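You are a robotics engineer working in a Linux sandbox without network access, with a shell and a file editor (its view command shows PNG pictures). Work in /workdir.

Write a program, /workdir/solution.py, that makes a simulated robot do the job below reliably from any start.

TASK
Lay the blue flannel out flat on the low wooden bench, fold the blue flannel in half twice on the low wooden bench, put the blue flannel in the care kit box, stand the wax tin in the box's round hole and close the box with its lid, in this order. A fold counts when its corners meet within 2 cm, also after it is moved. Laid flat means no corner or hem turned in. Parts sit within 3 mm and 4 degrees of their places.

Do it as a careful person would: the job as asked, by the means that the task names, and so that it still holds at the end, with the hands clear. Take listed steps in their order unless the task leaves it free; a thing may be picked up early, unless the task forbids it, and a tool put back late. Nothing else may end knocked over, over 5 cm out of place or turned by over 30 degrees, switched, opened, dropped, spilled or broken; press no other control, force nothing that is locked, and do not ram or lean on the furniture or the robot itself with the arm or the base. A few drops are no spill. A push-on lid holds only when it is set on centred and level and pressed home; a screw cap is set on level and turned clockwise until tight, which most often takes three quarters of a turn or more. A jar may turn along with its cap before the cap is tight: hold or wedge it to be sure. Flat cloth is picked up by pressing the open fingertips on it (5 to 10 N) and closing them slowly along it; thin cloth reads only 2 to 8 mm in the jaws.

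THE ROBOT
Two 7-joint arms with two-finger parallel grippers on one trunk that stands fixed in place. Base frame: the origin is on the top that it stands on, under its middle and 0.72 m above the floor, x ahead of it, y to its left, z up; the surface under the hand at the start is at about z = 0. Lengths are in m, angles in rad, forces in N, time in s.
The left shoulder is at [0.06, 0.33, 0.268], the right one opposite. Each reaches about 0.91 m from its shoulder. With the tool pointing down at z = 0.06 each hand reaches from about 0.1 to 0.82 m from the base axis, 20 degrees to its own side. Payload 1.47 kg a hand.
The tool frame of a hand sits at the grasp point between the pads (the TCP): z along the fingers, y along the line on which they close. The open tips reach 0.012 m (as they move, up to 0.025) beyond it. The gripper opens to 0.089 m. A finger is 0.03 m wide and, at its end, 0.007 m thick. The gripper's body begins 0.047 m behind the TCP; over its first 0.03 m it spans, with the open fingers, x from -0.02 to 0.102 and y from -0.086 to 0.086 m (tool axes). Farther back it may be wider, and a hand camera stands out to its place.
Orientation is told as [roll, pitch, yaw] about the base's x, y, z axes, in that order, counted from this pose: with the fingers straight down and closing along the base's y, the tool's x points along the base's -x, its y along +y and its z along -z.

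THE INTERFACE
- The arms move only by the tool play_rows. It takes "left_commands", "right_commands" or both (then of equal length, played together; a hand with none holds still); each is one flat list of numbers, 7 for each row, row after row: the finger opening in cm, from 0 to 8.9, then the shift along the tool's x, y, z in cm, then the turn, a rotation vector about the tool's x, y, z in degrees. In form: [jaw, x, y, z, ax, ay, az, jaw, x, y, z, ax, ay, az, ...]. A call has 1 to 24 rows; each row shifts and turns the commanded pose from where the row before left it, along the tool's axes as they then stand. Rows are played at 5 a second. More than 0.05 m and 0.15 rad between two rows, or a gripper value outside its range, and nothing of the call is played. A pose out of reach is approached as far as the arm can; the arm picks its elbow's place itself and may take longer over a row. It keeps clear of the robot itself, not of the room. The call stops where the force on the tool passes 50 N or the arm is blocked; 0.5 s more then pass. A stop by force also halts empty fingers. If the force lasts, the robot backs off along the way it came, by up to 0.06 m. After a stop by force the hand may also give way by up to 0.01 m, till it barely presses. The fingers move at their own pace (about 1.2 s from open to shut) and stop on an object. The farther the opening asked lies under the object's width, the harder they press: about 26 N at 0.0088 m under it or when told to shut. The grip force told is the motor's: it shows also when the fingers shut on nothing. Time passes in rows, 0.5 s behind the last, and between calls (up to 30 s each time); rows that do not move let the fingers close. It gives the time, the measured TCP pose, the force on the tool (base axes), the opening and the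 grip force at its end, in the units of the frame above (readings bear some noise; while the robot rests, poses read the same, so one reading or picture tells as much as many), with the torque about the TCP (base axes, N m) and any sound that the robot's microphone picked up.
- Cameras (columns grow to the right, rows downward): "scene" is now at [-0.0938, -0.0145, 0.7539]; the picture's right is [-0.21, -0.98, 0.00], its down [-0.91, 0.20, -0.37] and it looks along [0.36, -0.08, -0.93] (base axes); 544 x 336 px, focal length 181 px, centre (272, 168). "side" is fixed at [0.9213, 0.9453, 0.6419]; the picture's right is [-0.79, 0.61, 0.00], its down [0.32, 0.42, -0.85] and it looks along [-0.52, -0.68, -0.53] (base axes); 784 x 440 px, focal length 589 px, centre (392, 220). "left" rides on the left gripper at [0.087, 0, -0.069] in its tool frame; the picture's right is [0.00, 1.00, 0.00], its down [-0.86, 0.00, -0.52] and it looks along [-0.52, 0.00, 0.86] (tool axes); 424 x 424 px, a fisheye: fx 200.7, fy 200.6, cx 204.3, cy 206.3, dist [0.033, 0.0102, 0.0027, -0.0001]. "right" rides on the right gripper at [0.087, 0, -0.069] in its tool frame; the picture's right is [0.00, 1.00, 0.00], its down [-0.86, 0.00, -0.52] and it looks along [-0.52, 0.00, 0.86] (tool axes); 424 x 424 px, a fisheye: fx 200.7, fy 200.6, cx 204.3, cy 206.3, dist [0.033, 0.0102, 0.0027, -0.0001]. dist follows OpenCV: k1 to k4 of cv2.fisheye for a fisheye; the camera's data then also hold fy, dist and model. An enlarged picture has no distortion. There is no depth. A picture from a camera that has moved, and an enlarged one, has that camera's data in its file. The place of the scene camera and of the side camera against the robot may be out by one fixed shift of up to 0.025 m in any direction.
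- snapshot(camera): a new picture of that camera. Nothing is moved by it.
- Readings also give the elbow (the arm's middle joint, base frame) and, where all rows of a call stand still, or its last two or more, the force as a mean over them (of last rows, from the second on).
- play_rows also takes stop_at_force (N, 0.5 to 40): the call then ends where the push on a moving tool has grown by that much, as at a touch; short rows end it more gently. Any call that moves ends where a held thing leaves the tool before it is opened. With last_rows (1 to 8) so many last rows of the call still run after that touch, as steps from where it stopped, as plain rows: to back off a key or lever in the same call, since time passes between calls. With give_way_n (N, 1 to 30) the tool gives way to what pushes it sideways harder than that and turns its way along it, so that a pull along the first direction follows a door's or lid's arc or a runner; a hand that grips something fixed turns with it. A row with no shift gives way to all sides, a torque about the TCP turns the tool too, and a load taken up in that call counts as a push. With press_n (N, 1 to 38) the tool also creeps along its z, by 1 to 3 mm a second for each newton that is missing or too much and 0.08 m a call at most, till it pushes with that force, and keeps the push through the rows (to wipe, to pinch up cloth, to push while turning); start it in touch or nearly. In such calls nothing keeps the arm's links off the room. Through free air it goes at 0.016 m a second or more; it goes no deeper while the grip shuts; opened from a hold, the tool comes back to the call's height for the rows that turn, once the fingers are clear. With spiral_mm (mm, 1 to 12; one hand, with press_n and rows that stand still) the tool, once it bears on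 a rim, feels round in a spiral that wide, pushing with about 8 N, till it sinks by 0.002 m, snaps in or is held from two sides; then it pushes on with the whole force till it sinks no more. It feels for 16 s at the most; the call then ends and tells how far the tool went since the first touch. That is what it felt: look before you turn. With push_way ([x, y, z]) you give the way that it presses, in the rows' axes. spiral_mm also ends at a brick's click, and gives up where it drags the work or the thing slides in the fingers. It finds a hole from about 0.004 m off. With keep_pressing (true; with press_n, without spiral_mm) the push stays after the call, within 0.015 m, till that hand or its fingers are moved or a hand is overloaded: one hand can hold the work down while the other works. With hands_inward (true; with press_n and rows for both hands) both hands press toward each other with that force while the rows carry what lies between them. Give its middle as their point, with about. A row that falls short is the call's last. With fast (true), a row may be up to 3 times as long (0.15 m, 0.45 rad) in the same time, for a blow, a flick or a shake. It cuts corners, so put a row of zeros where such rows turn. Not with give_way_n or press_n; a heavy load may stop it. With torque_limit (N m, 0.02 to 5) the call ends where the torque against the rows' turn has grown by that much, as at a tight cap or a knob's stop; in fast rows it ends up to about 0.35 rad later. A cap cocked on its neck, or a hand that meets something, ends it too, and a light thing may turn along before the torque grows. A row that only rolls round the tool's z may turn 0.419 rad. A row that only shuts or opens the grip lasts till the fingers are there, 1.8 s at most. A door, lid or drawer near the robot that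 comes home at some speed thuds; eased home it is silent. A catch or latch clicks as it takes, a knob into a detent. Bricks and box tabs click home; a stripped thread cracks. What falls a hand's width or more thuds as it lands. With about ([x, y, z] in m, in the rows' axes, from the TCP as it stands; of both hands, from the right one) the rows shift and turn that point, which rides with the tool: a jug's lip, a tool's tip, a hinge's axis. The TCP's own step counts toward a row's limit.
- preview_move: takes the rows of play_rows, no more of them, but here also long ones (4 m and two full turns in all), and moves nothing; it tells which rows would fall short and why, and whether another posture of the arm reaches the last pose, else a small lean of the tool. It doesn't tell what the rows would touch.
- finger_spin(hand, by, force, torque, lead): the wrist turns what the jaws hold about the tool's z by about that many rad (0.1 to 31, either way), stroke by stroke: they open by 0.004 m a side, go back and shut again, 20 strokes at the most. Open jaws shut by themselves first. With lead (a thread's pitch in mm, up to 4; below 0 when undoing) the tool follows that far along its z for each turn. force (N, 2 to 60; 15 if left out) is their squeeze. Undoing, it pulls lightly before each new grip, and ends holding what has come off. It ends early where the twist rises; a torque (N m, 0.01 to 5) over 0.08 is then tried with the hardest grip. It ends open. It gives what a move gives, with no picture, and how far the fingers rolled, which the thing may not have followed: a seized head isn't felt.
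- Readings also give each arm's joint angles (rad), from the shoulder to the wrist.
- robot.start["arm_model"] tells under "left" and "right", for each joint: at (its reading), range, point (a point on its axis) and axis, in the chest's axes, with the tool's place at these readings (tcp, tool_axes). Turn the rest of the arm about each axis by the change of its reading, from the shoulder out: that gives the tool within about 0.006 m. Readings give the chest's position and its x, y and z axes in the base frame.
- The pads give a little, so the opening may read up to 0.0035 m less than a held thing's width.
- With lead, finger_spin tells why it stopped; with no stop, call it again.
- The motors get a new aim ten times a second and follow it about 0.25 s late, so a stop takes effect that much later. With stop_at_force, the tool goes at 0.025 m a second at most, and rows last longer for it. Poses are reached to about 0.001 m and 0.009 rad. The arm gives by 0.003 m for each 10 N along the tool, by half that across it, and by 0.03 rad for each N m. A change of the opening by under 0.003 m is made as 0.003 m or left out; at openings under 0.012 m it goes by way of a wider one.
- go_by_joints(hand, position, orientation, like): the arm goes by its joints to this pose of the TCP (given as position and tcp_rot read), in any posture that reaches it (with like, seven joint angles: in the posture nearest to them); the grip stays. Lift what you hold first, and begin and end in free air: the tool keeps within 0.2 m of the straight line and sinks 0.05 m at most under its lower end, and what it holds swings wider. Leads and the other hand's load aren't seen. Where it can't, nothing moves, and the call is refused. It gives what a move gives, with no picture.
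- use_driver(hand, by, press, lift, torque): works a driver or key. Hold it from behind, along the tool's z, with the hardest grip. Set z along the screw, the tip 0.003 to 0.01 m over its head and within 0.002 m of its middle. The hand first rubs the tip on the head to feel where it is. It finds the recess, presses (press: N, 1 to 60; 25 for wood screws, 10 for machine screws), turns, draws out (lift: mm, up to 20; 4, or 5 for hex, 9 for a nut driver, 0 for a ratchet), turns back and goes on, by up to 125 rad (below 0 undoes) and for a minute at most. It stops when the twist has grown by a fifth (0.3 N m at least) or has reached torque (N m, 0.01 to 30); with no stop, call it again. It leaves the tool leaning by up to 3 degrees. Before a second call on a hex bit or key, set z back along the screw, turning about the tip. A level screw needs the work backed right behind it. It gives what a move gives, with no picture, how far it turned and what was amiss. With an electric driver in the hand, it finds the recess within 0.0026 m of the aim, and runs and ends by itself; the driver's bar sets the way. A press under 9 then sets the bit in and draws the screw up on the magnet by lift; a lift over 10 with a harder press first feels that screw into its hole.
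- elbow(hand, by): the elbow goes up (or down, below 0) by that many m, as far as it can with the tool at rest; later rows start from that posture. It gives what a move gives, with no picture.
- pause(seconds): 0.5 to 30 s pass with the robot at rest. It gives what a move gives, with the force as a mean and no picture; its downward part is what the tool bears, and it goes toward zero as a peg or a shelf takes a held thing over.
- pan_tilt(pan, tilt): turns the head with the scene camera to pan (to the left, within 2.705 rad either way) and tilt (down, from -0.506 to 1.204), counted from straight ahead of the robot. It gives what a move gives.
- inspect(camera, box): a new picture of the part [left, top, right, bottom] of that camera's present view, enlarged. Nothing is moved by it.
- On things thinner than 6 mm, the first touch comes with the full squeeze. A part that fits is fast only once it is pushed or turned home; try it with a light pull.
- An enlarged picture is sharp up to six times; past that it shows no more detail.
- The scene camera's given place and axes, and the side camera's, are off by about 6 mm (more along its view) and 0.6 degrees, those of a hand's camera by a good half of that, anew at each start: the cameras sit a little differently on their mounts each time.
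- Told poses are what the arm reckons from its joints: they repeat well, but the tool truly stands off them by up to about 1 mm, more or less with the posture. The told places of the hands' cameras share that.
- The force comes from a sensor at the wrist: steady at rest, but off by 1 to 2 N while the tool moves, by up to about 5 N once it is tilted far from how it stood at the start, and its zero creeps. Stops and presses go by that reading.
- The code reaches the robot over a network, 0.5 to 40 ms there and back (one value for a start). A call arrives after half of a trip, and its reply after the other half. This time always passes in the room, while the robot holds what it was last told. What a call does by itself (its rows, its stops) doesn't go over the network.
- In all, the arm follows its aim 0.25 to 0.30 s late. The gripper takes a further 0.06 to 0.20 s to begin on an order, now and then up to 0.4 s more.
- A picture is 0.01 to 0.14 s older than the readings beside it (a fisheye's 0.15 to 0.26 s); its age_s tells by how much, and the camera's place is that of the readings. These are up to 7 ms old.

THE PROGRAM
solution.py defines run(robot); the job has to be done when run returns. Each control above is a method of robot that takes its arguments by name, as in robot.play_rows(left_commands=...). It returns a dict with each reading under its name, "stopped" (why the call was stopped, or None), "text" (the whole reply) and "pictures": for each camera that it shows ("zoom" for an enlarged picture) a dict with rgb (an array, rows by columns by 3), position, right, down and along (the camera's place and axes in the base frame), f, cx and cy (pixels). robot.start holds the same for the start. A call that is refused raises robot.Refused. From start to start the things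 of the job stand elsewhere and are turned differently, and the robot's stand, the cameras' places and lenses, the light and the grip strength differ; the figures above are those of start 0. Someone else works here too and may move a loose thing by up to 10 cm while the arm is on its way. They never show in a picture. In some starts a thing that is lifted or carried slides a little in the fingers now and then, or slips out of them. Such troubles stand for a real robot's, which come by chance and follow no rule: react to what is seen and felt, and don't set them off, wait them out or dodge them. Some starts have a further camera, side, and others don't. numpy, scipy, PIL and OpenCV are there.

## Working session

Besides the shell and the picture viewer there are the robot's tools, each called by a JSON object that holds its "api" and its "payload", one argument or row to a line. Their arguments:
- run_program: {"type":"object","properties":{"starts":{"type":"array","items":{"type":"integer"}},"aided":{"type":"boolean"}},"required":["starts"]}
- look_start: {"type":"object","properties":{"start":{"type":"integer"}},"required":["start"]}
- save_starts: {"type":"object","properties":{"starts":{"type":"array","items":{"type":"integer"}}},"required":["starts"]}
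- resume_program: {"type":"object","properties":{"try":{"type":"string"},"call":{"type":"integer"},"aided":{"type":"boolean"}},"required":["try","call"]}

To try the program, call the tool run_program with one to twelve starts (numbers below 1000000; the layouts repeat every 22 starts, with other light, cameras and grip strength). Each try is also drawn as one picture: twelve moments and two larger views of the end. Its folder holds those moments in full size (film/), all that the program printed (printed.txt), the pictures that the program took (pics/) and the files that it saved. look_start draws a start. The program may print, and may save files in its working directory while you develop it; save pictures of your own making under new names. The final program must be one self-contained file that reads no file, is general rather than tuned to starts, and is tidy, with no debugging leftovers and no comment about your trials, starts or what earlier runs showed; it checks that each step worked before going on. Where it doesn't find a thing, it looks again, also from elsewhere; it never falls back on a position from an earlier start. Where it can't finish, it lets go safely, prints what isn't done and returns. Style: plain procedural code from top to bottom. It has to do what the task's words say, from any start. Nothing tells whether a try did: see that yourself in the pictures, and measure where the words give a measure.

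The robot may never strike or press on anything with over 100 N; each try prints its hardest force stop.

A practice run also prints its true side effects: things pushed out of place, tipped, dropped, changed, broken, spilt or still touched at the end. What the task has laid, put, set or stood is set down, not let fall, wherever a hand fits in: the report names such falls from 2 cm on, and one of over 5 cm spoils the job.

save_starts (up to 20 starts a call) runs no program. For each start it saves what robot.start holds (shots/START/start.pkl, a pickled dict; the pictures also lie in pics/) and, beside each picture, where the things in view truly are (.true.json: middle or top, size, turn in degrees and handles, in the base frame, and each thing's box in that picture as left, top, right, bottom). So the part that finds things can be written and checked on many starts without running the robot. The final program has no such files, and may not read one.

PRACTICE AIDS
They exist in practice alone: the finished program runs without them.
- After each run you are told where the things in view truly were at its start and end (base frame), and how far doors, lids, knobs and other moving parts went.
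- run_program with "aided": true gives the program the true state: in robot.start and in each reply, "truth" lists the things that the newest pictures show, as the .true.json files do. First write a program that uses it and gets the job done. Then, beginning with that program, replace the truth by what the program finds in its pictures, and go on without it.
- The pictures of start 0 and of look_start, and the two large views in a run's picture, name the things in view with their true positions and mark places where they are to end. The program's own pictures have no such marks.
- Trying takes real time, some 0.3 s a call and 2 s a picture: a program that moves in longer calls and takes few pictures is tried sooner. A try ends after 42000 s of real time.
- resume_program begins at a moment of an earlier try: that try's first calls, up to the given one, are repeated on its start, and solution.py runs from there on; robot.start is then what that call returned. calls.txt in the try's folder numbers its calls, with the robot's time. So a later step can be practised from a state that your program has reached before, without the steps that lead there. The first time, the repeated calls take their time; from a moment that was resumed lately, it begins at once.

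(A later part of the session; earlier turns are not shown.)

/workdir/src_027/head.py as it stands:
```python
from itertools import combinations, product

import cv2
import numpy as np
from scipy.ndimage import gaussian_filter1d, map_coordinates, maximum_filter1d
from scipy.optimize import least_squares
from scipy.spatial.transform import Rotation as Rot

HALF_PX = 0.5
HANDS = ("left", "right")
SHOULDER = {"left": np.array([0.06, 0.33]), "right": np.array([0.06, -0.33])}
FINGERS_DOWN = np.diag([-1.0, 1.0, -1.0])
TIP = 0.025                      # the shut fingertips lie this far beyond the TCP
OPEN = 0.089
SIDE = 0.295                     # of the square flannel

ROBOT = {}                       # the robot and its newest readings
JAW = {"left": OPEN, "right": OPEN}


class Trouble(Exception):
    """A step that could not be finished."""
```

```bash
cd /workdir && cat src/head.py src/devlog.py src/vis.py
```

```text
from itertools import combinations, permutations, product

import cv2
import numpy as np
from scipy.ndimage import gaussian_filter1d, map_coordinates, maximum_filter1d
from scipy.optimize import least_squares
from scipy.spatial.transform import Rotation as Rot

HALF_PX = 0.5
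HANDS = ("left", "right")
SHOULDER = {"left": np.array([0.06, 0.33]), "right": np.array([0.06, -0.33])}
FINGERS_DOWN = np.diag([-1.0, 1.0, -1.0])
TIP = 0.025                      # the shut fingertips lie this far beyond the TCP
OPEN = 0.089
SIDE = 0.295                     # of the square flannel

ROBOT = {}                       # the robot and its newest readings
JAW = {"left": OPEN, "right": OPEN}
AT = {}                          # where the things were last seen


class Trouble(Exception):
    """A step that could not be finished."""

import pickle, time, traceback
np.set_printoptions(precision=4, suppress=True, linewidth=200)
EVENTS = []
TAG = [""]
SIDECAM = {}
T0 = time.time()

def log(*a):
    with open("log.txt", "a") as f:
        print(f"[{ROBOT.get('clock', 0):6.1f} {time.time() - T0:5.0f}]", *a, file=f)

def note_picture(pic):
    EVENTS.append({"tag": TAG[0], "camera": pic["camera"], "position": pic["position"], "cx": pic["cx"], "clock": ROBOT["clock"], "truth": ROBOT.get("truth"),
                   "mount": {k: v.copy() for k, v in MOUNT.items()}, "pose": {h: measured(h) for h in HANDS}})
    pickle.dump(EVENTS, open("events.pkl", "wb"))

def truth(name):
    for e in [ROBOT] + EVENTS[::-1] + [ROBOT["robot"].start]:
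        for t in e.get("truth") or []:
            if t["name"] == name:
                return t

def show(tag, *hands):
    for h in hands or HANDS:
        log(tag, h, measured(h), "F", ROBOT[h + "_wrist_force"], "w", ROBOT[h + "_grip_width"], ROBOT[h + "_grasp_force"], "q", ROBOT[h + "_joint angles"])

def spy(tag, point, size=0.2):
    start = SIDECAM or ROBOT["robot"].start["pictures"]
    if "side" not in start:
        return
    TAG[0] = tag
    pic = start["side"]
    u, v = project(pic, point)
    r = size * pic["f"] / np.linalg.norm(point - pic["position"])
    box = np.clip([u - r, v - r * 0.56, u + r, v + r * 0.56], 0, [784, 440, 784, 440])
    if box[2] - box[0] > 20 and box[3] - box[1] > 10:
        picture("side", box)
    t = truth("blue flannel")
    log(tag, "true", t["own_corners"], t["top_z"], t["lies_open"])

STAT = []
V = {}

def check(name, place, share):
    t = truth({"box": "care kit box", "lid": "maple box lid", "tin": "red wax tin"}[name])
    if t:
        log("check", name, TAG[0], "share %.2f" % share, "err mm", ((place[:2] - t["centre"][:2]) * 1000).round(1), "deg", np.degrees(wrap(place[2] - np.radians(t["yaw"]), np.pi)).round(1) * (name != "tin"),
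            "z", place[3].round(4), place[4:], "true", t["centre"], t["tilt"])

def cloth_stat(shown, view):
    t = truth("blue flannel")
    text = "\n %.0fs s%s a%.2f" % (ROBOT["clock"], shown, view["area"] / SIDE**2)
    if t:
        oc = np.array(t["own_corners"])
        d = np.sort(np.linalg.norm(oc[:, None] - oc[None], axis=-1)[np.triu_indices(4, 1)])
        log("seen", shown, "true", t["own_corners"], t["lies_open"], t["top_z"])
        d = (d * 1000).round().astype(int)
        text += " %s o%.2f z%.0f" % (d[-1:] if d[-1] < 120 else d[:2] if d[1] < 120 else d[:4], t["lies_open"], t["top_z"] * 1000)
    STAT.append(text + ":")

def note_bite(hands):
    for hand in hands:
        show("bite", hand)
    STAT.append("/".join("%s%.1f" % (hand[0], width(hand) * 1000) for hand in hands))

def corner_name(point):
    t = truth("blue flannel")
    if not t:
        return "?"
    d = np.linalg.norm(np.array(t["own_corners"])[:, :2] - point, axis=1)
    return str(d.argmin()) if d.min() < 0.012 else "x"

def note_corners(corners):
    log("corners", [(corner_name(c["point"]), c["point"], round(c["doubt"], 1)) for c in corners])

def note_pair(corners, first, held):
    STAT.append("pair(%s)" % " ".join(h[0] + corner_name(corners[h]["point"]) + "*" * (h == first) for h in HANDS) + "drag%.0f" % (1000 * np.linalg.norm(held[:2] - corners[first]["grip"][:2])))

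def note_trouble(trouble):
    log(traceback.format_exc())
    STAT.append("!! " + str(trouble).replace("the commanded pose", "|").split("|")[0][:90])

def note_call(name):
    if name not in ("snapshot", "inspect"):
        with open("moves.txt", "a") as f:
            print("%.1f" % ROBOT["clock"], name, *[x for h in HANDS for x in (h[0], measured(h)[:4].round(3), np.round(ROBOT[h + "_joint angles"], 2), ROBOT[h + "_grip_width"], ROBOT[h + "_grasp_force"])], file=f)

# ---------------------------------------------------------------- cameras

MOUNT = {"left": np.zeros(6), "right": np.zeros(6)}


def frame(pic, mount=None):
    """Place and axes (columns: right, down, along) of a picture's camera, with the mount's error taken out."""
    axes = np.stack([pic["right"], pic["down"], pic["along"]], 1)
    if mount is None:
        mount = MOUNT.get(pic.get("camera"), np.zeros(6))
    return pic["position"] + axes @ mount[:3], axes @ Rot.from_rotvec(mount[3:]).as_matrix()


def bend(pic, t):
    k = pic["dist"]
    return t * (1 + k[0] * t**2 + k[1] * t**4 + k[2] * t**6 + k[3] * t**8)


def project(pic, points, mount=None):
    eye, axes = frame(pic, mount)
    d = (np.asarray(points, float) - eye) @ axes
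    if pic.get("model") == "fisheye":
        r = np.hypot(d[..., 0], d[..., 1]) + 1e-12
        scale = bend(pic, np.arctan2(r, d[..., 2])) / r
    else:
        scale = 1 / np.maximum(d[..., 2], 1e-6)
    return d[..., :2] * scale[..., None] * [pic["f"], pic.get("fy", pic["f"])] + [pic["cx"] - HALF_PX, pic["cy"] - HALF_PX]


def rays(pic, pixels, mount=None):
    eye, axes = frame(pic, mount)
    xy = (np.asarray(pixels, float) - [pic["cx"] - HALF_PX, pic["cy"] - HALF_PX]) / [pic["f"], pic.get("fy", pic["f"])]
    if pic.get("model") == "fisheye":
        r = np.linalg.norm(xy, axis=-1, keepdims=True) + 1e-12
        grid = np.linspace(0, 1.5, 600)
        xy = xy / r * np.tan(np.interp(r, bend(pic, grid), grid))
    d = np.concatenate([xy, np.ones_like(xy[..., :1])], -1) @ axes.T
    return eye, d / np.linalg.norm(d, axis=-1, keepdims=True)


def on_plane(pic, pixels, z, mount=None):
    eye, d = rays(pic, pixels, mount)
    return eye + d * ((z - eye[2]) / d[..., 2:])


def clear_view(pic, pixels):
    """Which pixels show the room, and not the gripper or the lens's rim."""
    u, v = pixels[..., 0], pixels[..., 1]
    h, w = pic["rgb"].shape[:2]
    ok = (u >= 1) & (v >= 1) & (u <= w - 2) & (v <= h - 2)
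    if pic.get("model") == "fisheye":
        ok &= (np.hypot(u - pic["cx"], v - pic["cy"]) < 212) & (v < pic["cy"] + 22)
    return ok


def top_view(pic, centre, half, z, cell=0.001):
    """The picture laid on the plane at height z: image (rows along x, columns along y), valid mask, cell centres."""
    steps = (np.arange(int(round(2 * half / cell))) + 0.5) * cell - half
    x, y = np.meshgrid(centre[0] + steps, centre[1] + steps, indexing="ij")
    points = np.stack([x, y, np.full_like(x, z)], -1)
    uv = project(pic, points).astype(np.float32)
    image = cv2.remap(np.ascontiguousarray(pic["rgb"], np.float32), uv[..., 0], uv[..., 1], cv2.INTER_CUBIC)
    return np.clip(image, 0, 255), clear_view(pic, uv), points


def peak_offset(a, b, c):
    return 0.5 * (a - c) / min(a - 2 * b + c, -1e-9)


def long_edges(fine, valid):
    """Where a band-passed view shows the outlines of things, as against the small marks of the bench."""
    strong = ((np.abs(fine) > 0.07) & valid).astype(np.uint8)
    _, labels, stats, _ = cv2.connectedComponentsWithStats(strong)
    long = np.maximum(stats[:, cv2.CC_STAT_WIDTH], stats[:, cv2.CC_STAT_HEIGHT]) > 35
    long[0] = False
    return long[labels]


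def calibrate(camera, pics, centre):
    """Finds how a camera really sits on its hand, from the bench's marks as several pictures show them."""
    size, reach = 11, 15
    matches = []
    views = []
    for pic in pics:
        image, valid, points = top_view(pic, centre, 0.32, 0.0)
        grey = np.log(image.mean(2) + 8)
        fine = cv2.GaussianBlur(grey, (0, 0), 1.3) - cv2.GaussianBlur(grey, (0, 0), 6)
        valid &= np.linalg.norm(points[..., :2] - pic["position"][:2], axis=-1) < 1.3 * pic["position"][2]
        valid &= (image[..., 0] > image[..., 2]) & ~long_edges(fine, valid)
        views.append((fine, cv2.erode(valid.astype(np.uint8), np.ones((2 * size + 5,) * 2), borderValue=0)))
    for a, b in combinations(range(len(pics)), 2):
        both = views[a][1] & views[b][1] & (camera in (pics[a]["camera"], pics[b]["camera"]))
        both[:size + reach] = both[-size - reach:] = both[:, :size + reach] = both[:, -size - reach:] = 0
        spots = cv2.goodFeaturesToTrack(views[a][0], 120, 0.001, 14, mask=both, blockSize=9)
        for j, i in ([] if spots is None else spots[:, 0].astype(int)):
            patch = views[a][0][i - size:i + size + 1, j - size:j + size + 1]
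            wide = size + reach
            score = cv2.matchTemplate(views[b][0][i - wide:i + wide + 1, j - wide:j + wide + 1], patch, cv2.TM_CCOEFF_NORMED)
            m, n = np.unravel_index(score.argmax(), score.shape)
            rivals = score[np.hypot(*(np.indices(score.shape) - [[[m]], [[n]]])) > 4.5].max()
            if score[m, n] < max(0.7, rivals + 0.15) or not (0 < m < 2 * reach and 0 < n < 2 * reach):
                continue
            shift = [m - reach + peak_offset(*score[m - 1:m + 2, n]), n - reach + peak_offset(*score[m, n - 1:n + 2]), 0]
            matches.append((a, b, project(pics[a], points[i, j]), project(pics[b], points[i, j] + 0.001 * np.array(shift))))
    if len(matches) < 20:
        return False
    index = np.array([m[:2] for m in matches])
    pixels = np.array([m[2:] for m in matches])

    def misfit(mount):
        seen = np.zeros((len(matches), 2, 2))
        for k, pic in enumerate(pics):
            seen[index == k] = on_plane(pic, pixels[index == k], 0.0, mount if pic["camera"] == camera else None)[:, :2]
        return np.r_[(seen[:, 0] - seen[:, 1]).ravel() * 1000, mount[:3] * 100, mount[3:] * 60]

    mount = np.zeros(6)
    for scale in (3.0, 1.0, 0.4):
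        mount = least_squares(misfit, mount, loss="cauchy", f_scale=scale, x_scale=0.003).x
    agree = np.linalg.norm(misfit(mount)[:-6].reshape(-1, 2), axis=1) < 1.0
    log("calibration", len(matches), agree.sum(), np.median(np.abs(misfit(mount)[:-6])), mount * 1000)
    if agree.sum() < 15:
        return False
    MOUNT[camera] = mount
    return True
```

```bash
cd /workdir && cat src/clothvis.py
```

```text
# ---------------------------------------------------------------- seeing the flannel

def tints(image):
    """Logarithms of green to red and of blue to green: colour, whatever the brightness."""
    image = cv2.GaussianBlur(image, (0, 0), 0.8) + 3
    return np.log(image[..., 1] / image[..., 0]), np.log(image[..., 2] / image[..., 1])


def cloth_mask(image, valid, least_blue):
    """The flannel in a top view: the bluish patch that holds the most plain blue."""
    green, blue = tints(image)
    core = valid & (blue > 0.03) & (green + blue > 0.15) & (image[..., 2] > 25)
    loose = (valid & (blue > least_blue) & (green + blue > -0.12)).astype(np.uint8)
    count, labels = cv2.connectedComponents(cv2.morphologyEx(loose, cv2.MORPH_OPEN, np.ones((2, 2))) & loose, connectivity=4)
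    votes = np.bincount(labels[core], minlength=count)
    votes[0] = 0
    if votes.max() < 300:
        return np.zeros_like(loose)
    mask = cv2.dilate((labels == votes.argmax()).astype(np.uint8), np.ones((3, 3))) & loose
    outlines = cv2.findContours(mask, cv2.RETR_EXTERNAL, cv2.CHAIN_APPROX_NONE)[0]
    return cv2.drawContours(np.zeros_like(mask), [max(outlines, key=cv2.contourArea)], -1, 1, cv2.FILLED)


def outline_of(mask, points):
    """The outline of a mask in the base frame, counter-clockwise, a point every millimetre."""
    cells = max(cv2.findContours(mask, cv2.RETR_EXTERNAL, cv2.CHAIN_APPROX_NONE)[0], key=len)[:, 0]
    line = gaussian_filter1d(points[cells[:, 1], cells[:, 0], :2], 1.0, axis=0, mode="wrap")
    if cross(line, np.roll(line, -1, 0)).sum() < 0:
        line = line[::-1]
    line = np.vstack([line, line[:1]])
    run = np.r_[0, np.cumsum(np.linalg.norm(np.diff(line, axis=0), axis=1))]
    at = np.arange(0, run[-1], 0.001)
    return np.stack([np.interp(at, run, line[:, 0]), np.interp(at, run, line[:, 1])], 1)


def cross(a, b):
    return a[..., 0] * b[..., 1] - a[..., 1] * b[..., 0]


def unit(v):
    return np.asarray(v, float) / (np.linalg.norm(v) + 1e-12)


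def fit_line(points):
    """Middle, direction (from the first point to the last) and scatter of a run of points."""
    middle = points.mean(0)
    _, spread, axes = np.linalg.svd(points - middle, full_matrices=False)
    return middle, axes[0] * np.sign(axes[0] @ (points[-1] - points[0])), spread[1] / np.sqrt(len(points))


def meet(p, d, q, e):
    return p + d * cross(q - p, e) / (cross(d, e) + 1e-12)


def cloth_view(pic, centre, half=0.3, z=0.002):
    """What one picture shows of the flannel, or None."""
    image, valid, points = top_view(pic, centre, half, z)
    least_blue = -0.13
    if "box" in AT:
        least_blue = np.where(point_gaps(points[..., :2], footprint("box")) < 0.004, 0.06, least_blue)
    mask = cloth_mask(image, valid, least_blue)
    if mask.sum() < 3000:
        return None
    rim = cv2.erode(valid.astype(np.uint8), np.ones((7, 7)), borderValue=0) == 0
    return {"pic": pic, "z": z, "image": image, "mask": mask, "points": points, "rim": rim, "outline": outline_of(mask, points),
            "whole": not (mask.astype(bool) & rim).any(), "area": mask.sum() * 1e-6, "centre": points[mask > 0][:, :2].mean(0)}


def sample(view, grid, xy):
    cells = np.round((np.asarray(xy) - view["points"][0, 0, :2]) / 0.001).astype(int).clip(0, len(grid) - 1)
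    return grid[cells[..., 0], cells[..., 1]]


def tips_of(view):
    """The pointed places of the outline, each with the two hems that leave it, counter-clockwise first."""
    line = view["outline"]
    back, ahead = line - np.roll(line, 9, 0), np.roll(line, -9, 0) - line
    turn = np.arctan2(cross(back, ahead), (back * ahead).sum(1))
    tips = []
    for k in np.flatnonzero((turn > 0.65) & (turn == maximum_filter1d(turn, 17, mode="wrap"))):
        if sample(view, view["rim"], line[k]):
            continue
        sides = []
        for way in (1, -1):
            middle, direction, _ = fit_line(line[(k + way * np.arange(3, 17)) % len(line)])
            straight = 16
            for length in range(20, 64, 4):
                longer = fit_line(line[(k + way * np.arange(3, length + 1)) % len(line)])
                if longer[2] > 0.0006:
                    break
                straight = length
                if length <= 32:
                    middle, direction, _ = longer
            sides.append((middle, direction, straight))
        (p, d, run_d), (q, e, run_e) = sides
        point, angle = meet(p, d, q, e), np.degrees(np.arccos(np.clip(d @ e, -1, 1)))
        blunt = np.linalg.norm(point - line[k])
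        doubt = max(abs(angle - 88) - 12, 0) / 15 + max(blunt - 0.002, 0) * 500 + (60 - max(run_d, run_e)) / 20 + max(36 - min(run_d, run_e), 0) / 20
        tips.append({"point": point if blunt < 0.008 else line[k], "hems": np.array([d, e]), "doubt": doubt, "eye": frame(view["pic"])[0]})
    return tips


def crossing(eyes, points):
    """Where the rays from these eyes through these points of the bench meet, and by how much they miss each other."""
    ways = np.c_[points, np.full(len(points), 0.002)] - eyes
    ways /= np.linalg.norm(ways, axis=1)[:, None]
    across = np.eye(3) - ways[:, :, None] * ways[:, None]
    point = np.linalg.solve(across.sum(0) + np.diag([0, 0, 1e-4]), np.einsum("kij,kj->i", across, eyes))
    return point, np.linalg.norm(np.einsum("kij,kj->ki", across, point - eyes), axis=1).max()


def likely_corners(views):
    """The tips that several views show, the least doubtful first: a true corner lies on the bench, square and with straight
    hems, and the end of a fold doesn't."""
    groups = []
    for tip in sorted((tip for view in views for tip in tips_of(view)), key=lambda tip: tip["doubt"]):
        for group in groups:
            if (np.linalg.norm(group[0]["point"] - tip["point"]) < 0.012 and unit(group[0]["hems"].sum(0)) @ unit(tip["hems"].sum(0)) > 0.7
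                    and not any(np.allclose(known["eye"], tip["eye"]) for known in group)):
                group.append(tip)
                break
        else:
            groups.append([tip])
    corners = []
    for group in (group for group in groups if len(group) > 1):
        every = {key: np.array([tip[key] for tip in group]) for key in group[0]}
        point, miss = crossing(every["eye"], every["point"])
        doubt = np.median(every["doubt"]) + min(max(point[2] - 0.0035, 0) * 300, 3) + max(miss - 0.001, 0) * 700 + 0.7 * (len(views) - len(group))
        corners.append({"point": point[:2], "hems": np.array([unit(hem) for hem in np.median(every["hems"], 0)]), "doubt": doubt})
    return sorted(corners, key=lambda corner: corner["doubt"])


def neighbours(corners, outline):
    """Pairs of corners that one hem may join, the likeliest first; each corner's side tells which of its hems that is."""
    line = gaussian_filter1d(outline, 4.0, axis=0, mode="wrap")
    run = np.cumsum(np.linalg.norm(line - np.roll(line, 1, 0), axis=1))
    gaps = [np.linalg.norm(line - corner["point"], axis=1) for corner in corners]
    pairs = []
    for (a, from_a), (b, from_b) in permutations(zip(corners, gaps), 2):
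        length = (run[from_b.argmin()] - run[from_a.argmin()]) % run[-1] + max(from_a.min(), from_b.min())
        doubt = a["doubt"] + b["doubt"] + max(length - 0.31, 0) * 60 + max(0.2 - length, 0) * 25
        pairs.append((doubt, dict(a, side=0), dict(b, side=1)))
    return sorted(pairs, key=lambda pair: pair[0])


def corners_of(view):
    """The four corners of a flannel that lies squarely, counter-clockwise, each from the two edges next to it."""
    line = view["outline"]
    rough = cv2.boxPoints(cv2.minAreaRect((line * 1000).astype(np.float32))).astype(float) / 1000
    if cross(rough[1] - rough[0], rough[2] - rough[1]) < 0:
        rough = rough[::-1]
    corners = []
    for k in range(4):
        ways = [unit(rough[(k + 1) % 4] - rough[k]), unit(rough[k - 1] - rough[k])]
        edges = []
        for way, inward in (ways, ways[::-1]):
            along, inside = (line - rough[k]) @ way, (line - rough[k]) @ inward
            near = (along > 0.018) & (along < 0.07) & (inside < np.minimum(0.8 * along, 0.035))
            edges.append(fit_line(line[near])[:2] if near.sum() > 15 else (rough[k], way))
        point = meet(*edges[0], *edges[1])
        corners.append(point if np.linalg.norm(point - rough[k]) < 0.05 else rough[k])
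    return np.array(corners)


def side_lengths(corners):
    return np.linalg.norm(np.roll(corners, -1, 0) - corners, axis=1)


def squarely(view):
    """Whether the outline has four corners and not much besides."""
    corners = corners_of(view)
    gaps = np.linalg.norm(view["outline"][:, None] - corners, axis=-1).min(0)
    return gaps.max() < 0.012 and inside(corners, view["outline"]) > -0.032


def folds_shown(view):
    """How many neat folds the outline tells of: 0 where the flannel lies flat, None where it is neither flat nor neatly folded."""
    corners = corners_of(view)
    sides, share = np.sort(side_lengths(corners)), view["area"] / SIDE**2
    short, long = np.sort(cv2.minAreaRect((view["outline"] * 1000).astype(np.float32))[1]) / 1000
    gap = np.linalg.norm(view["outline"][:, None] - corners, axis=-1).min(0).max()
    log("shape", "share %.3f" % share, sides, "rect %.3f %.3f gap %.4f" % (short, long, gap))
    if share > 0.965 and sides[0] > 0.288 and gap < 0.006:
        return 0
    if 0.47 < share and short < 0.159 and 0.288 < sides[2] and long < 0.312 and gap < 0.01:
        return 1
    if 0.235 < share and long < 0.166 and gap < 0.012:
        return 2
    return None
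```

```bash
cd /workdir && cat src/motion.py src/plan.py
```

```text
# ---------------------------------------------------------------- moving
# A pose is [x, y, z, yaw, lean x, lean y, opening]: the place of the shut fingertips, the unwrapped turn about the
# vertical, a lean as a level rotation vector, and the finger opening.

STILL = np.array([0.003, 0.003, 0.003, 0.02, 0.02, 0.02])


def call(name, **arguments):
    reply = getattr(ROBOT["robot"], name)(**arguments)
    ROBOT.update(reply)
    note_call(name)
    return reply


def other(hand):
    return HANDS[hand == "left"]


def heading(angle):
    return np.array([np.cos(angle), np.sin(angle)])


def angle_of(v):
    return np.arctan2(v[..., 1], v[..., 0])


def wrap(angle, period=2 * np.pi):
    return (angle + period / 2) % period - period / 2


def left_of(v):
    return np.stack([-v[..., 1], v[..., 0]], -1)


def pose(xy, z, yaw, jaw, toward=(0.0, 0.0)):
    """toward: the level direction that the wrist leans to, as long as the lean in rad."""
    return np.array([xy[0], xy[1], z, yaw, -toward[1], toward[0], jaw], float)


def tool_axes(p):
    return (Rot.from_rotvec([p[4], p[5], 0]) * Rot.from_euler("z", p[3])).as_matrix() @ FINGERS_DOWN


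def pose_of(tip, axes, about, jaw):
    """The pose of fingertips with these tool axes, its yaw within half a turn of about."""
    lean = np.cross([0, 0, 1.0], -axes[:, 2])
    lean = unit(lean) * np.arctan2(np.linalg.norm(lean), -axes[2, 2])
    upright = Rot.from_rotvec(-lean).as_matrix() @ axes @ FINGERS_DOWN
    return np.r_[tip, about + wrap(angle_of(upright[:2, 0]) - about), lean[:2], jaw]


def measured(hand):
    axes = Rot.from_euler("xyz", ROBOT[hand + "_tcp_rot"]).as_matrix() @ FINGERS_DOWN
    tip = np.array(ROBOT[hand + "_position"]) + TIP * axes[:, 2]
    wrist = ROBOT[hand + "_joint angles"][6] * (1 if hand == "left" else -1)
    return pose_of(tip, axes, angle_of(tip[:2] - SHOULDER[hand]) - np.pi + wrist, JAW[hand])


def width(hand):
    return ROBOT[hand + "_grip_width"]


def holds(hand):
    return JAW[hand] == 0 and width(hand) > 0.0008


def must(stopped):
    if stopped:
        raise Trouble(stopped)


def changed(p, xy=None, z=None, yaw=None, jaw=None, toward=None):
    return pose(p[:2] if xy is None else xy, p[2] if z is None else z, p[3] if yaw is None else yaw,
                p[6] if jaw is None else jaw, (p[5], -p[4]) if toward is None else toward)


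def play(tracks, **options):
    """Plays rows of poses, one list for each hand that moves."""
    rows = {}
    for hand, track in tracks.items():
        track = [measured(hand)] + list(track)
        axes = [tool_axes(p) for p in track]
        tcp = [p[:3] - TIP * a[:, 2] for p, a in zip(track, axes)]
        rows[hand] = [[np.clip(track[k + 1][6], 0, OPEN) * 100, *(axes[k].T @ (tcp[k + 1] - tcp[k]) * 100),
                       *Rot.from_matrix(axes[k].T @ axes[k + 1]).as_rotvec(degrees=True)] for k in range(len(track) - 1)]
    for first in range(0, len(rows[hand]), 24):
        part = {hand: np.round(r[first:first + 24], 4) for hand, r in rows.items()}
        reply = call("play_rows", **{hand + "_commands": r.ravel().tolist() for hand, r in part.items()}, **options)
        JAW.update({hand: r[-1, 0] / 100 for hand, r in part.items()})
        if reply["stopped"]:
            log("stopped", reply["stopped"])
            return reply["stopped"]
    for hand, track in tracks.items():
        if np.linalg.norm((measured(hand) - track[-1])[:3]) > 0.012 and "press_n" not in options:
            log("fell short", hand, track[-1], reply["text"])
            return "the %s hand fell short" % hand
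    return None


def move(paths, step=0.04, turn=0.13, jaw_step=1.0, rest=0, **options):
    """Moves one hand or both through the given poses in straight lines; tells why it was stopped, if it was."""
    paths = {hand: np.vstack([measured(hand), path]) for hand, path in paths.items()}
    tracks = {hand: [] for hand in paths}
    steps = np.broadcast_to(step, len(next(iter(paths.values()))) - 1)
    for k, length in enumerate(steps):
        count = 1
        for path in paths.values():
            d = path[k + 1] - path[k]
            count = max(count, np.linalg.norm(d[:3]) / length, np.linalg.norm(d[3:6]) / turn, abs(d[6]) / jaw_step)
        count = int(np.ceil(count - 1e-6))
        for hand, path in paths.items():
            tracks[hand] += list(np.linspace(path[k], path[k + 1], count + 1)[1:])
    return play({hand: track + track[-1:] * rest for hand, track in tracks.items()}, **options)


def segment_gap(a, b, c, d):
    """Distance between the segments ab and cd; below zero where they cross."""
    def to_segment(p, s, t):
        along = np.clip(((p - s) * (t - s)).sum(-1) / (((t - s) ** 2).sum(-1) + 1e-12), 0, 1)
        return np.linalg.norm(p - s - along[..., None] * (t - s), axis=-1)
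    gap = np.minimum(np.minimum(to_segment(a, c, d), to_segment(b, c, d)), np.minimum(to_segment(c, a, b), to_segment(d, a, b)))
    crossing = (cross(b - a, c - a) * cross(b - a, d - a) < 0) & (cross(d - c, a - c) * cross(d - c, b - c) < 0)
    return np.where(crossing, -gap, gap)


def reach_room(hand, xy):
    """How far inside its upright working range a hand is at this place."""
    out = np.linalg.norm(xy - SHOULDER[hand], axis=-1)
    return np.minimum(np.minimum(0.71 - out, out - 0.25), np.minimum(np.linalg.norm(xy - SHOULDER[other(hand)], axis=-1), np.linalg.norm(xy, axis=-1)) - 0.16)


def pair_room(left, right):
    apart = segment_gap(SHOULDER["left"], left, SHOULDER["right"], right) - 0.10
    return np.minimum(np.minimum(reach_room("left", left), reach_room("right", right)), apart)


def hand_balls(hand, p):
    """Balls that enclose a hand and its forearm: centres and radii."""
    linkage = 0.025 + p[6] / 2
    local = np.array([[0, 0, -0.015, 0.02], [0, linkage, -0.06, 0.02], [0, -linkage, -0.06, 0.02], [0, 0.02, -0.1, 0.04],
                      [0, -0.02, -0.1, 0.04], [0, 0.02, -0.14, 0.04], [0, -0.02, -0.14, 0.04], [0, 0, -0.2, 0.047], [0, 0, -0.26, 0.05],
                      [0.094, 0, -0.11, 0.025], [0.06, 0, -0.135, 0.015], [-0.036, 0, -0.125, 0.023]])
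    centres = p[:3] + local[:, :3] @ tool_axes(p).T
    back = np.r_[SHOULDER[hand], 0.55] - centres[8]
    forearm = centres[8] + np.outer([0.076, 0.15, 0.22, 0.29], unit(back))
    return np.vstack([centres, forearm]), np.r_[local[:, 3], [0.058] * 4]


def hands_gap(left, right):
    (a, ra), (b, rb) = hand_balls("left", left), hand_balls("right", right)
    return (np.linalg.norm(a[:, None] - b[None], axis=-1) - ra[:, None] - rb[None]).min()


def way_gap(left, right):
    """The least gap between the hands along two paths that are followed together."""
    return min(hands_gap(a, b) for k in range(len(left) - 1)
               for a, b in zip(np.linspace(left[k], left[k + 1], 9), np.linspace(right[k], right[k + 1], 9)))


def wrist_room(hand, path):
    """How far the wrist stays from the ends of its turn along a path."""
    path = np.atleast_2d(path)
    return (3.05 - np.abs(path[:, 3] - angle_of(path[:, :2] - SHOULDER[hand]) + np.pi)).min()


def leaned(hand, p):
    """The pose with the wrist leaned toward the shoulder as far as the reach asks."""
    out = p[:2] - SHOULDER[hand]
    short = np.linalg.norm(out) - (0.056 + np.sqrt(0.649**2 - (p[2] + 0.004) ** 2))
    return p if short <= 0 else changed(p, toward=-unit(out) * min(short / 0.24, 0.6))


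def within_reach(hand, p):
    wrist = p[:3] - 0.325 * tool_axes(p)[:, 2]
    return np.hypot(np.linalg.norm(wrist[:2] - SHOULDER[hand]) - 0.076, wrist[2] - 0.321) < 0.645


def turned(path, by):
    return np.asarray(path) + [0, 0, 0, by, 0, 0, 0]


def best_turn(hand, path, period=np.pi):
    """The path with the hand turned by whole periods so that the wrist has room and least to turn."""
    now = measured(hand)[3]
    choices = [turned(path, k * period) for k in range(-8, 9)]
    return min(choices, key=lambda c: abs(np.atleast_2d(c)[0, 3] - now) - 30 * min(wrist_room(hand, c) - 0.4, 0))


def best_turns(paths):
    """As best_turn for two hands, which also have to keep clear of each other; None where they can't. A hand that holds
    something stays turned as it is."""
    choices = {hand: [c for c in (turned(paths[hand], k * np.pi) for k in ([0] if holds(hand) else range(-5, 6))) if wrist_room(hand, c) > 0.1]
               for hand in HANDS}
    best, least = None, np.inf
    for left, right in product(choices["left"], choices["right"]):
        gap = way_gap(left, right)
        cost = -300 * min(gap - 0.025, 0) + sum(abs(c[0, 3] - measured(hand)[3]) - 20 * min(wrist_room(hand, c) - 0.4, 0)
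                                                for hand, c in zip(HANDS, (left, right)))
        if gap > 0.004 and cost < least:
            best, least = {"left": left, "right": right}, cost
    return best


def within_turn(hand, xy, yaw):
    toward = angle_of(xy - SHOULDER[hand])
    return np.clip(yaw, toward - 5.6, toward - 0.65)


def parked(hand):
    xy, now = SHOULDER[hand] + 0.33 * heading(-0.6 if hand == "right" else 0.45), measured(hand)
    return pose(xy, 0.2, within_turn(hand, xy, now[3]), now[6])


def arc(hand, start, end):
    """About the poses that a hand passes when its joints turn evenly from one pose to the other."""
    path, out = np.linspace(start, end, 12), np.array([start[:2], end[:2]]) - SHOULDER[hand]
    path[:, :2] = SHOULDER[hand] + (np.linspace(*np.linalg.norm(out, axis=1), 12) * heading(np.linspace(*angle_of(out), 12))).T
    return path


def go(hand, p):
    """Brings a hand to a pose by its joints, with the elbow above the line from the shoulder to the hand."""
    if (np.abs(p - measured(hand))[:6] < STILL).all() and abs(ROBOT[hand + "_joint angles"][2]) < 0.2:
        return
    axes, out, sign = tool_axes(p), angle_of(p[:2] - SHOULDER[hand]), -1 if hand == "left" else 1
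    try:
        stopped = call("go_by_joints", hand=hand, position=(p[:3] - TIP * axes[:, 2]).tolist(),
                       orientation=Rot.from_matrix(axes @ FINGERS_DOWN).as_euler("xyz").tolist(),
                       like=[sign * out, 0.1, 0, 2.1, 0, 0.9, sign * (out - p[3] - np.pi)])["stopped"]
    except ROBOT["robot"].Refused as refusal:
        log("refused", hand, p, refusal)
        STAT.append("refused")
        stopped = move({hand: arc(hand, measured(hand), changed(p, jaw=JAW[hand]))[1:]})
    if stopped:
        raise Trouble("the %s hand was stopped on its way: %s" % (hand, stopped))


def route_gap(route):
    """The least gap between the hands when they go to these poses one after the other."""
    at, least = {hand: measured(hand) for hand in HANDS}, np.inf
    for hand, goal in route:
        for at[hand] in arc(hand, at[hand], goal)[1:]:
            least = min(least, hands_gap(at["left"], at["right"]))
    return least


def travel(goals):
    """Brings hands to new poses, well above the bench and clear of each other. An empty hand that has no goal steps aside."""
    goals = {**{hand: parked(hand) for hand in HANDS if not holds(hand)}, **goals}
    legs, aside = list(goals.items()), [(hand, parked(hand)) for hand in goals]
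    routes = [before + after for before in ([], aside[:1], aside[1:], aside, aside[::-1]) for after in (legs, legs[::-1])]
    now = {hand: measured(hand) for hand in HANDS}
    last = hands_gap(*({**now, **goals}[hand] for hand in HANDS))
    route = max(routes, key=lambda route: min(route_gap(route), 0.03, last - 0.002))
    if route_gap(route) < min(0.0, hands_gap(now["left"], now["right"]) - 0.002):
        raise Trouble("the hands would meet")
    for hand, goal in route:
        go(hand, goal)


def picture(camera, box=None):
    reply = call("snapshot", camera=camera) if box is None else call("inspect", camera=camera, box=[int(v) for v in box])
    pic = dict(reply["pictures"][camera if box is None else "zoom"], camera=camera)
    note_picture(pic)
    return pic


def enlarged(pic, points):
    """A new, enlarged picture of the part of a camera's present view that holds these points."""
    uv = project(pic, points)
    size = np.clip(np.ptp(uv, axis=0).max(), 72, 420)
    corner = np.clip((uv.min(0) + uv.max(0) - size) / 2, 0, 423 - size)
    return picture(pic["camera"], [*corner, *(corner.astype(int) + int(size))])


def look_pose(hand, xy, height, yaw, ahead=None, aside=0.0):
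    """The pose that holds the hand's camera at this height with the place that far ahead of it and to its left, or as near
    to that as the robot's own body allows."""
    ahead = 0.13 * height if ahead is None else ahead
    xy = xy + (0.087 - ahead) * heading(yaw) - aside * left_of(heading(yaw))
    for post, least in ((np.zeros(2), 0.17), (SHOULDER[other(hand)], 0.23), (SHOULDER[hand], 0.25)):
        xy = post + unit(xy - post) * max(np.linalg.norm(xy - post), least)
    return leaned(hand, pose(xy, height - 0.094, within_turn(hand, xy, yaw), OPEN))


def look_from(hand, p):
    travel({hand: p})
    play({hand: [changed(measured(hand), jaw=OPEN)]})
    return picture(hand)


def look_down(xy, height, yaw=None, **offsets):
    """A picture from the left hand above a place."""
    xy = np.asarray(xy, float)[:2]
    yaw = within_turn("left", xy, measured("left")[3] if yaw is None else yaw)
    return look_from("left", look_pose("left", xy, height, yaw, **offsets))

# ---------------------------------------------------------------- where to work

def rectangle(centre, yaw, size):
    """Corners, counter-clockwise."""
    a, b = heading(yaw) * size[0] / 2, left_of(heading(yaw)) * size[1] / 2
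    return np.asarray(centre)[:2] + np.array([a + b, b - a, -a - b, a - b])


def outside(shape, other):
    """How far the points of other lie beyond the best-parting edge of a convex, counter-clockwise shape."""
    edges = np.roll(shape, -1, -2) - shape
    edges = edges / np.linalg.norm(edges, axis=-1, keepdims=True)
    return cross(other[..., None, :, :] - shape[..., :, None, :], edges[..., :, None, :]).min(-1).max(-1)


def inside(shape, other):
    """How far all points of other lie within a convex, counter-clockwise shape."""
    edges = np.roll(shape, -1, 0) - shape
    return (cross(edges[:, None], other[..., None, :, :] - shape[:, None]) / np.linalg.norm(edges, axis=1)[:, None]).min((-2, -1))


def shapes_gap(a, b):
    return np.maximum(outside(a, b), outside(b, a))


def footprint(name):
    return rectangle(AT[name], AT[name][2], BOX)


def things():
    """The outlines of all that stands on the bench but the flannel."""
    return [footprint("box"), footprint("lid"), rectangle(AT["tin"], 0, (2 * TIN_RADIUS,) * 2), rectangle((0, 0), 0, (0.18, 0.12)),
            *(rectangle(SHOULDER[hand], 0, (0.13, 0.13)) for hand in HANDS)]


def clearance(shapes):
    """How far convex shapes stay from the things on the bench, and inside the part of it that those things mark out."""
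    bench = cv2.convexHull(np.vstack(things()).astype(np.float32))[:, 0].astype(float)
    return np.min([0.02 + inside(bench, shapes)] + [shapes_gap(shapes, thing) for thing in things()], 0)


def finger_room(p):
    """The gap between the fingers of a hand that stands on the bench and the things on it."""
    return min(shapes_gap(rectangle(p, p[3], (0.03, p[6] + 0.02)), thing) for thing in things())


def point_gaps(points, shape):
    """How far each point lies outside a convex, counter-clockwise shape."""
    return outside(shape, points[..., None, :])


def places(yaws):
    """A grid of places in front of the robot, each with all these directions."""
    x, y, yaw = (g.ravel() for g in np.meshgrid(np.arange(0.24, 0.56, 0.01), np.arange(-0.3, 0.31, 0.01), yaws))
    return np.stack([x, y], 1), heading(yaw).T


def work_place(trailing):
    """Where to lay the flannel: its middle and the direction from the right hand to the left. trailing is +1 where the
    flannel is to lie to the left of that direction, else -1."""
    centre, along = places(np.radians(np.arange(0, 181, 7.5)))
    across = along * SIDE / 2
    ahead = left_of(across)
    front, rear = (1.3, 1.0) if trailing > 0 else (1.0, 1.3)
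    room = clearance(centre[:, None] + np.stack([across + front * ahead, front * ahead - across, -across - rear * ahead, across - rear * ahead], 1))
    back = trailing * ahead
    arms = np.min([pair_room(centre + 0.9 * across + k * back, centre - 0.9 * across + k * back) for k in (1.5, -0.9)], 0)
    for hand, sign in zip(HANDS, (1, -1)):
        arms = np.minimum(arms, 0.665 - np.linalg.norm(centre + 0.9 * sign * across + 1.5 * back - SHOULDER[hand], axis=1))
    best = (np.minimum(room, arms + 0.015) + 0.1 * np.minimum(arms, 0.05) + 0.1 * np.minimum(room, 0.05)).argmax()
    log("work place", centre[best], along[best], "room", room[best], "arms", arms[best])
    return centre[best], along[best]


def drag_end(hand, anchor, start):
    """Where a hand can drag the flannel to, away from the anchor, so that it trails over free bench within the other hand's reach."""
    way = heading(np.radians(np.arange(0, 360, 5))).T
    end, tail, side = anchor + 0.37 * way, anchor + 0.1 * way, 0.07 * left_of(way)
    room = clearance(np.stack([end + side, tail + side, tail - side, end - side], 1))
    arms = pair_room(end, tail) if hand == "left" else pair_room(tail, end)
    best = (np.minimum(np.minimum(room, arms), 0.03) - 0.05 * np.linalg.norm(end - start, axis=1)).argmax()
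    log("drag end", hand, anchor, end[best], room[best], arms[best])
    return end[best]


def laying_room(middle, across, way, half):
    """The room for both arms when they lay a fold down along way, the hands half to either side and tipped forward at the end."""
    rooms = [pair_room(middle + k * way + half * across, middle + k * way - half * across) for k in (-0.18, 0.08)]
    rooms += [0.72 - np.linalg.norm(middle + 0.23 * way + sign * half * across - SHOULDER[hand], axis=1) for hand, sign in zip(HANDS, (1, -1))]
    return np.min(rooms, 0)


def second_room(middle, across):
    """The room for arms and wrists when the hands, side by side and with their cameras outward, make the second fold."""
    way = -left_of(across)
    rooms = [laying_room(middle, across, way, 0.12)]
    for hand, sign in zip(HANDS, (1, -1)):
        off = [wrap(angle_of(-sign * across) - angle_of(middle + k * way + 0.06 * sign * across - SHOULDER[hand])) for k in (-0.18, 0.1)]
        rooms.append(0.15 * (np.maximum(np.min(off, 0), -np.max(off, 0)) - 0.25))
    return np.min(rooms, 0)


def strip_place(along_now):
    """Where to lay the flannel down in its first fold, so that both hands can make the second: its middle, and the way to its crease."""
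    centre, along = places(angle_of(along_now) + np.radians(np.arange(-60, 61, 7.5)))
    second = second_room(centre, left_of(along) * np.sign(along[:, :1]))
    scores = []
    for side in (1, -1):
        way, end = side * left_of(along), along * SIDE / 2
        quad = np.stack([end + 0.1 * way, 0.1 * way - end, -end - 0.14 * way, end - 0.14 * way], 1)[:, ::side]
        rooms = np.array([clearance(centre[:, None] + quad), laying_room(centre, along, way, 0.136), second])
        scores.append(np.minimum(rooms.min(0), 0.05) + 0.1 * np.minimum(rooms, 0.07).sum(0) + 0.01 * along @ along_now + 0.01 * side * V["side"])
        log("strip", side, centre[scores[-1].argmax()], np.degrees(angle_of(along[scores[-1].argmax()])).round(), rooms[:, scores[-1].argmax()])
    k, best = np.unravel_index(np.argmax(scores), np.shape(scores))
    return centre[best], (1 - 2 * k) * left_of(along[best])
```

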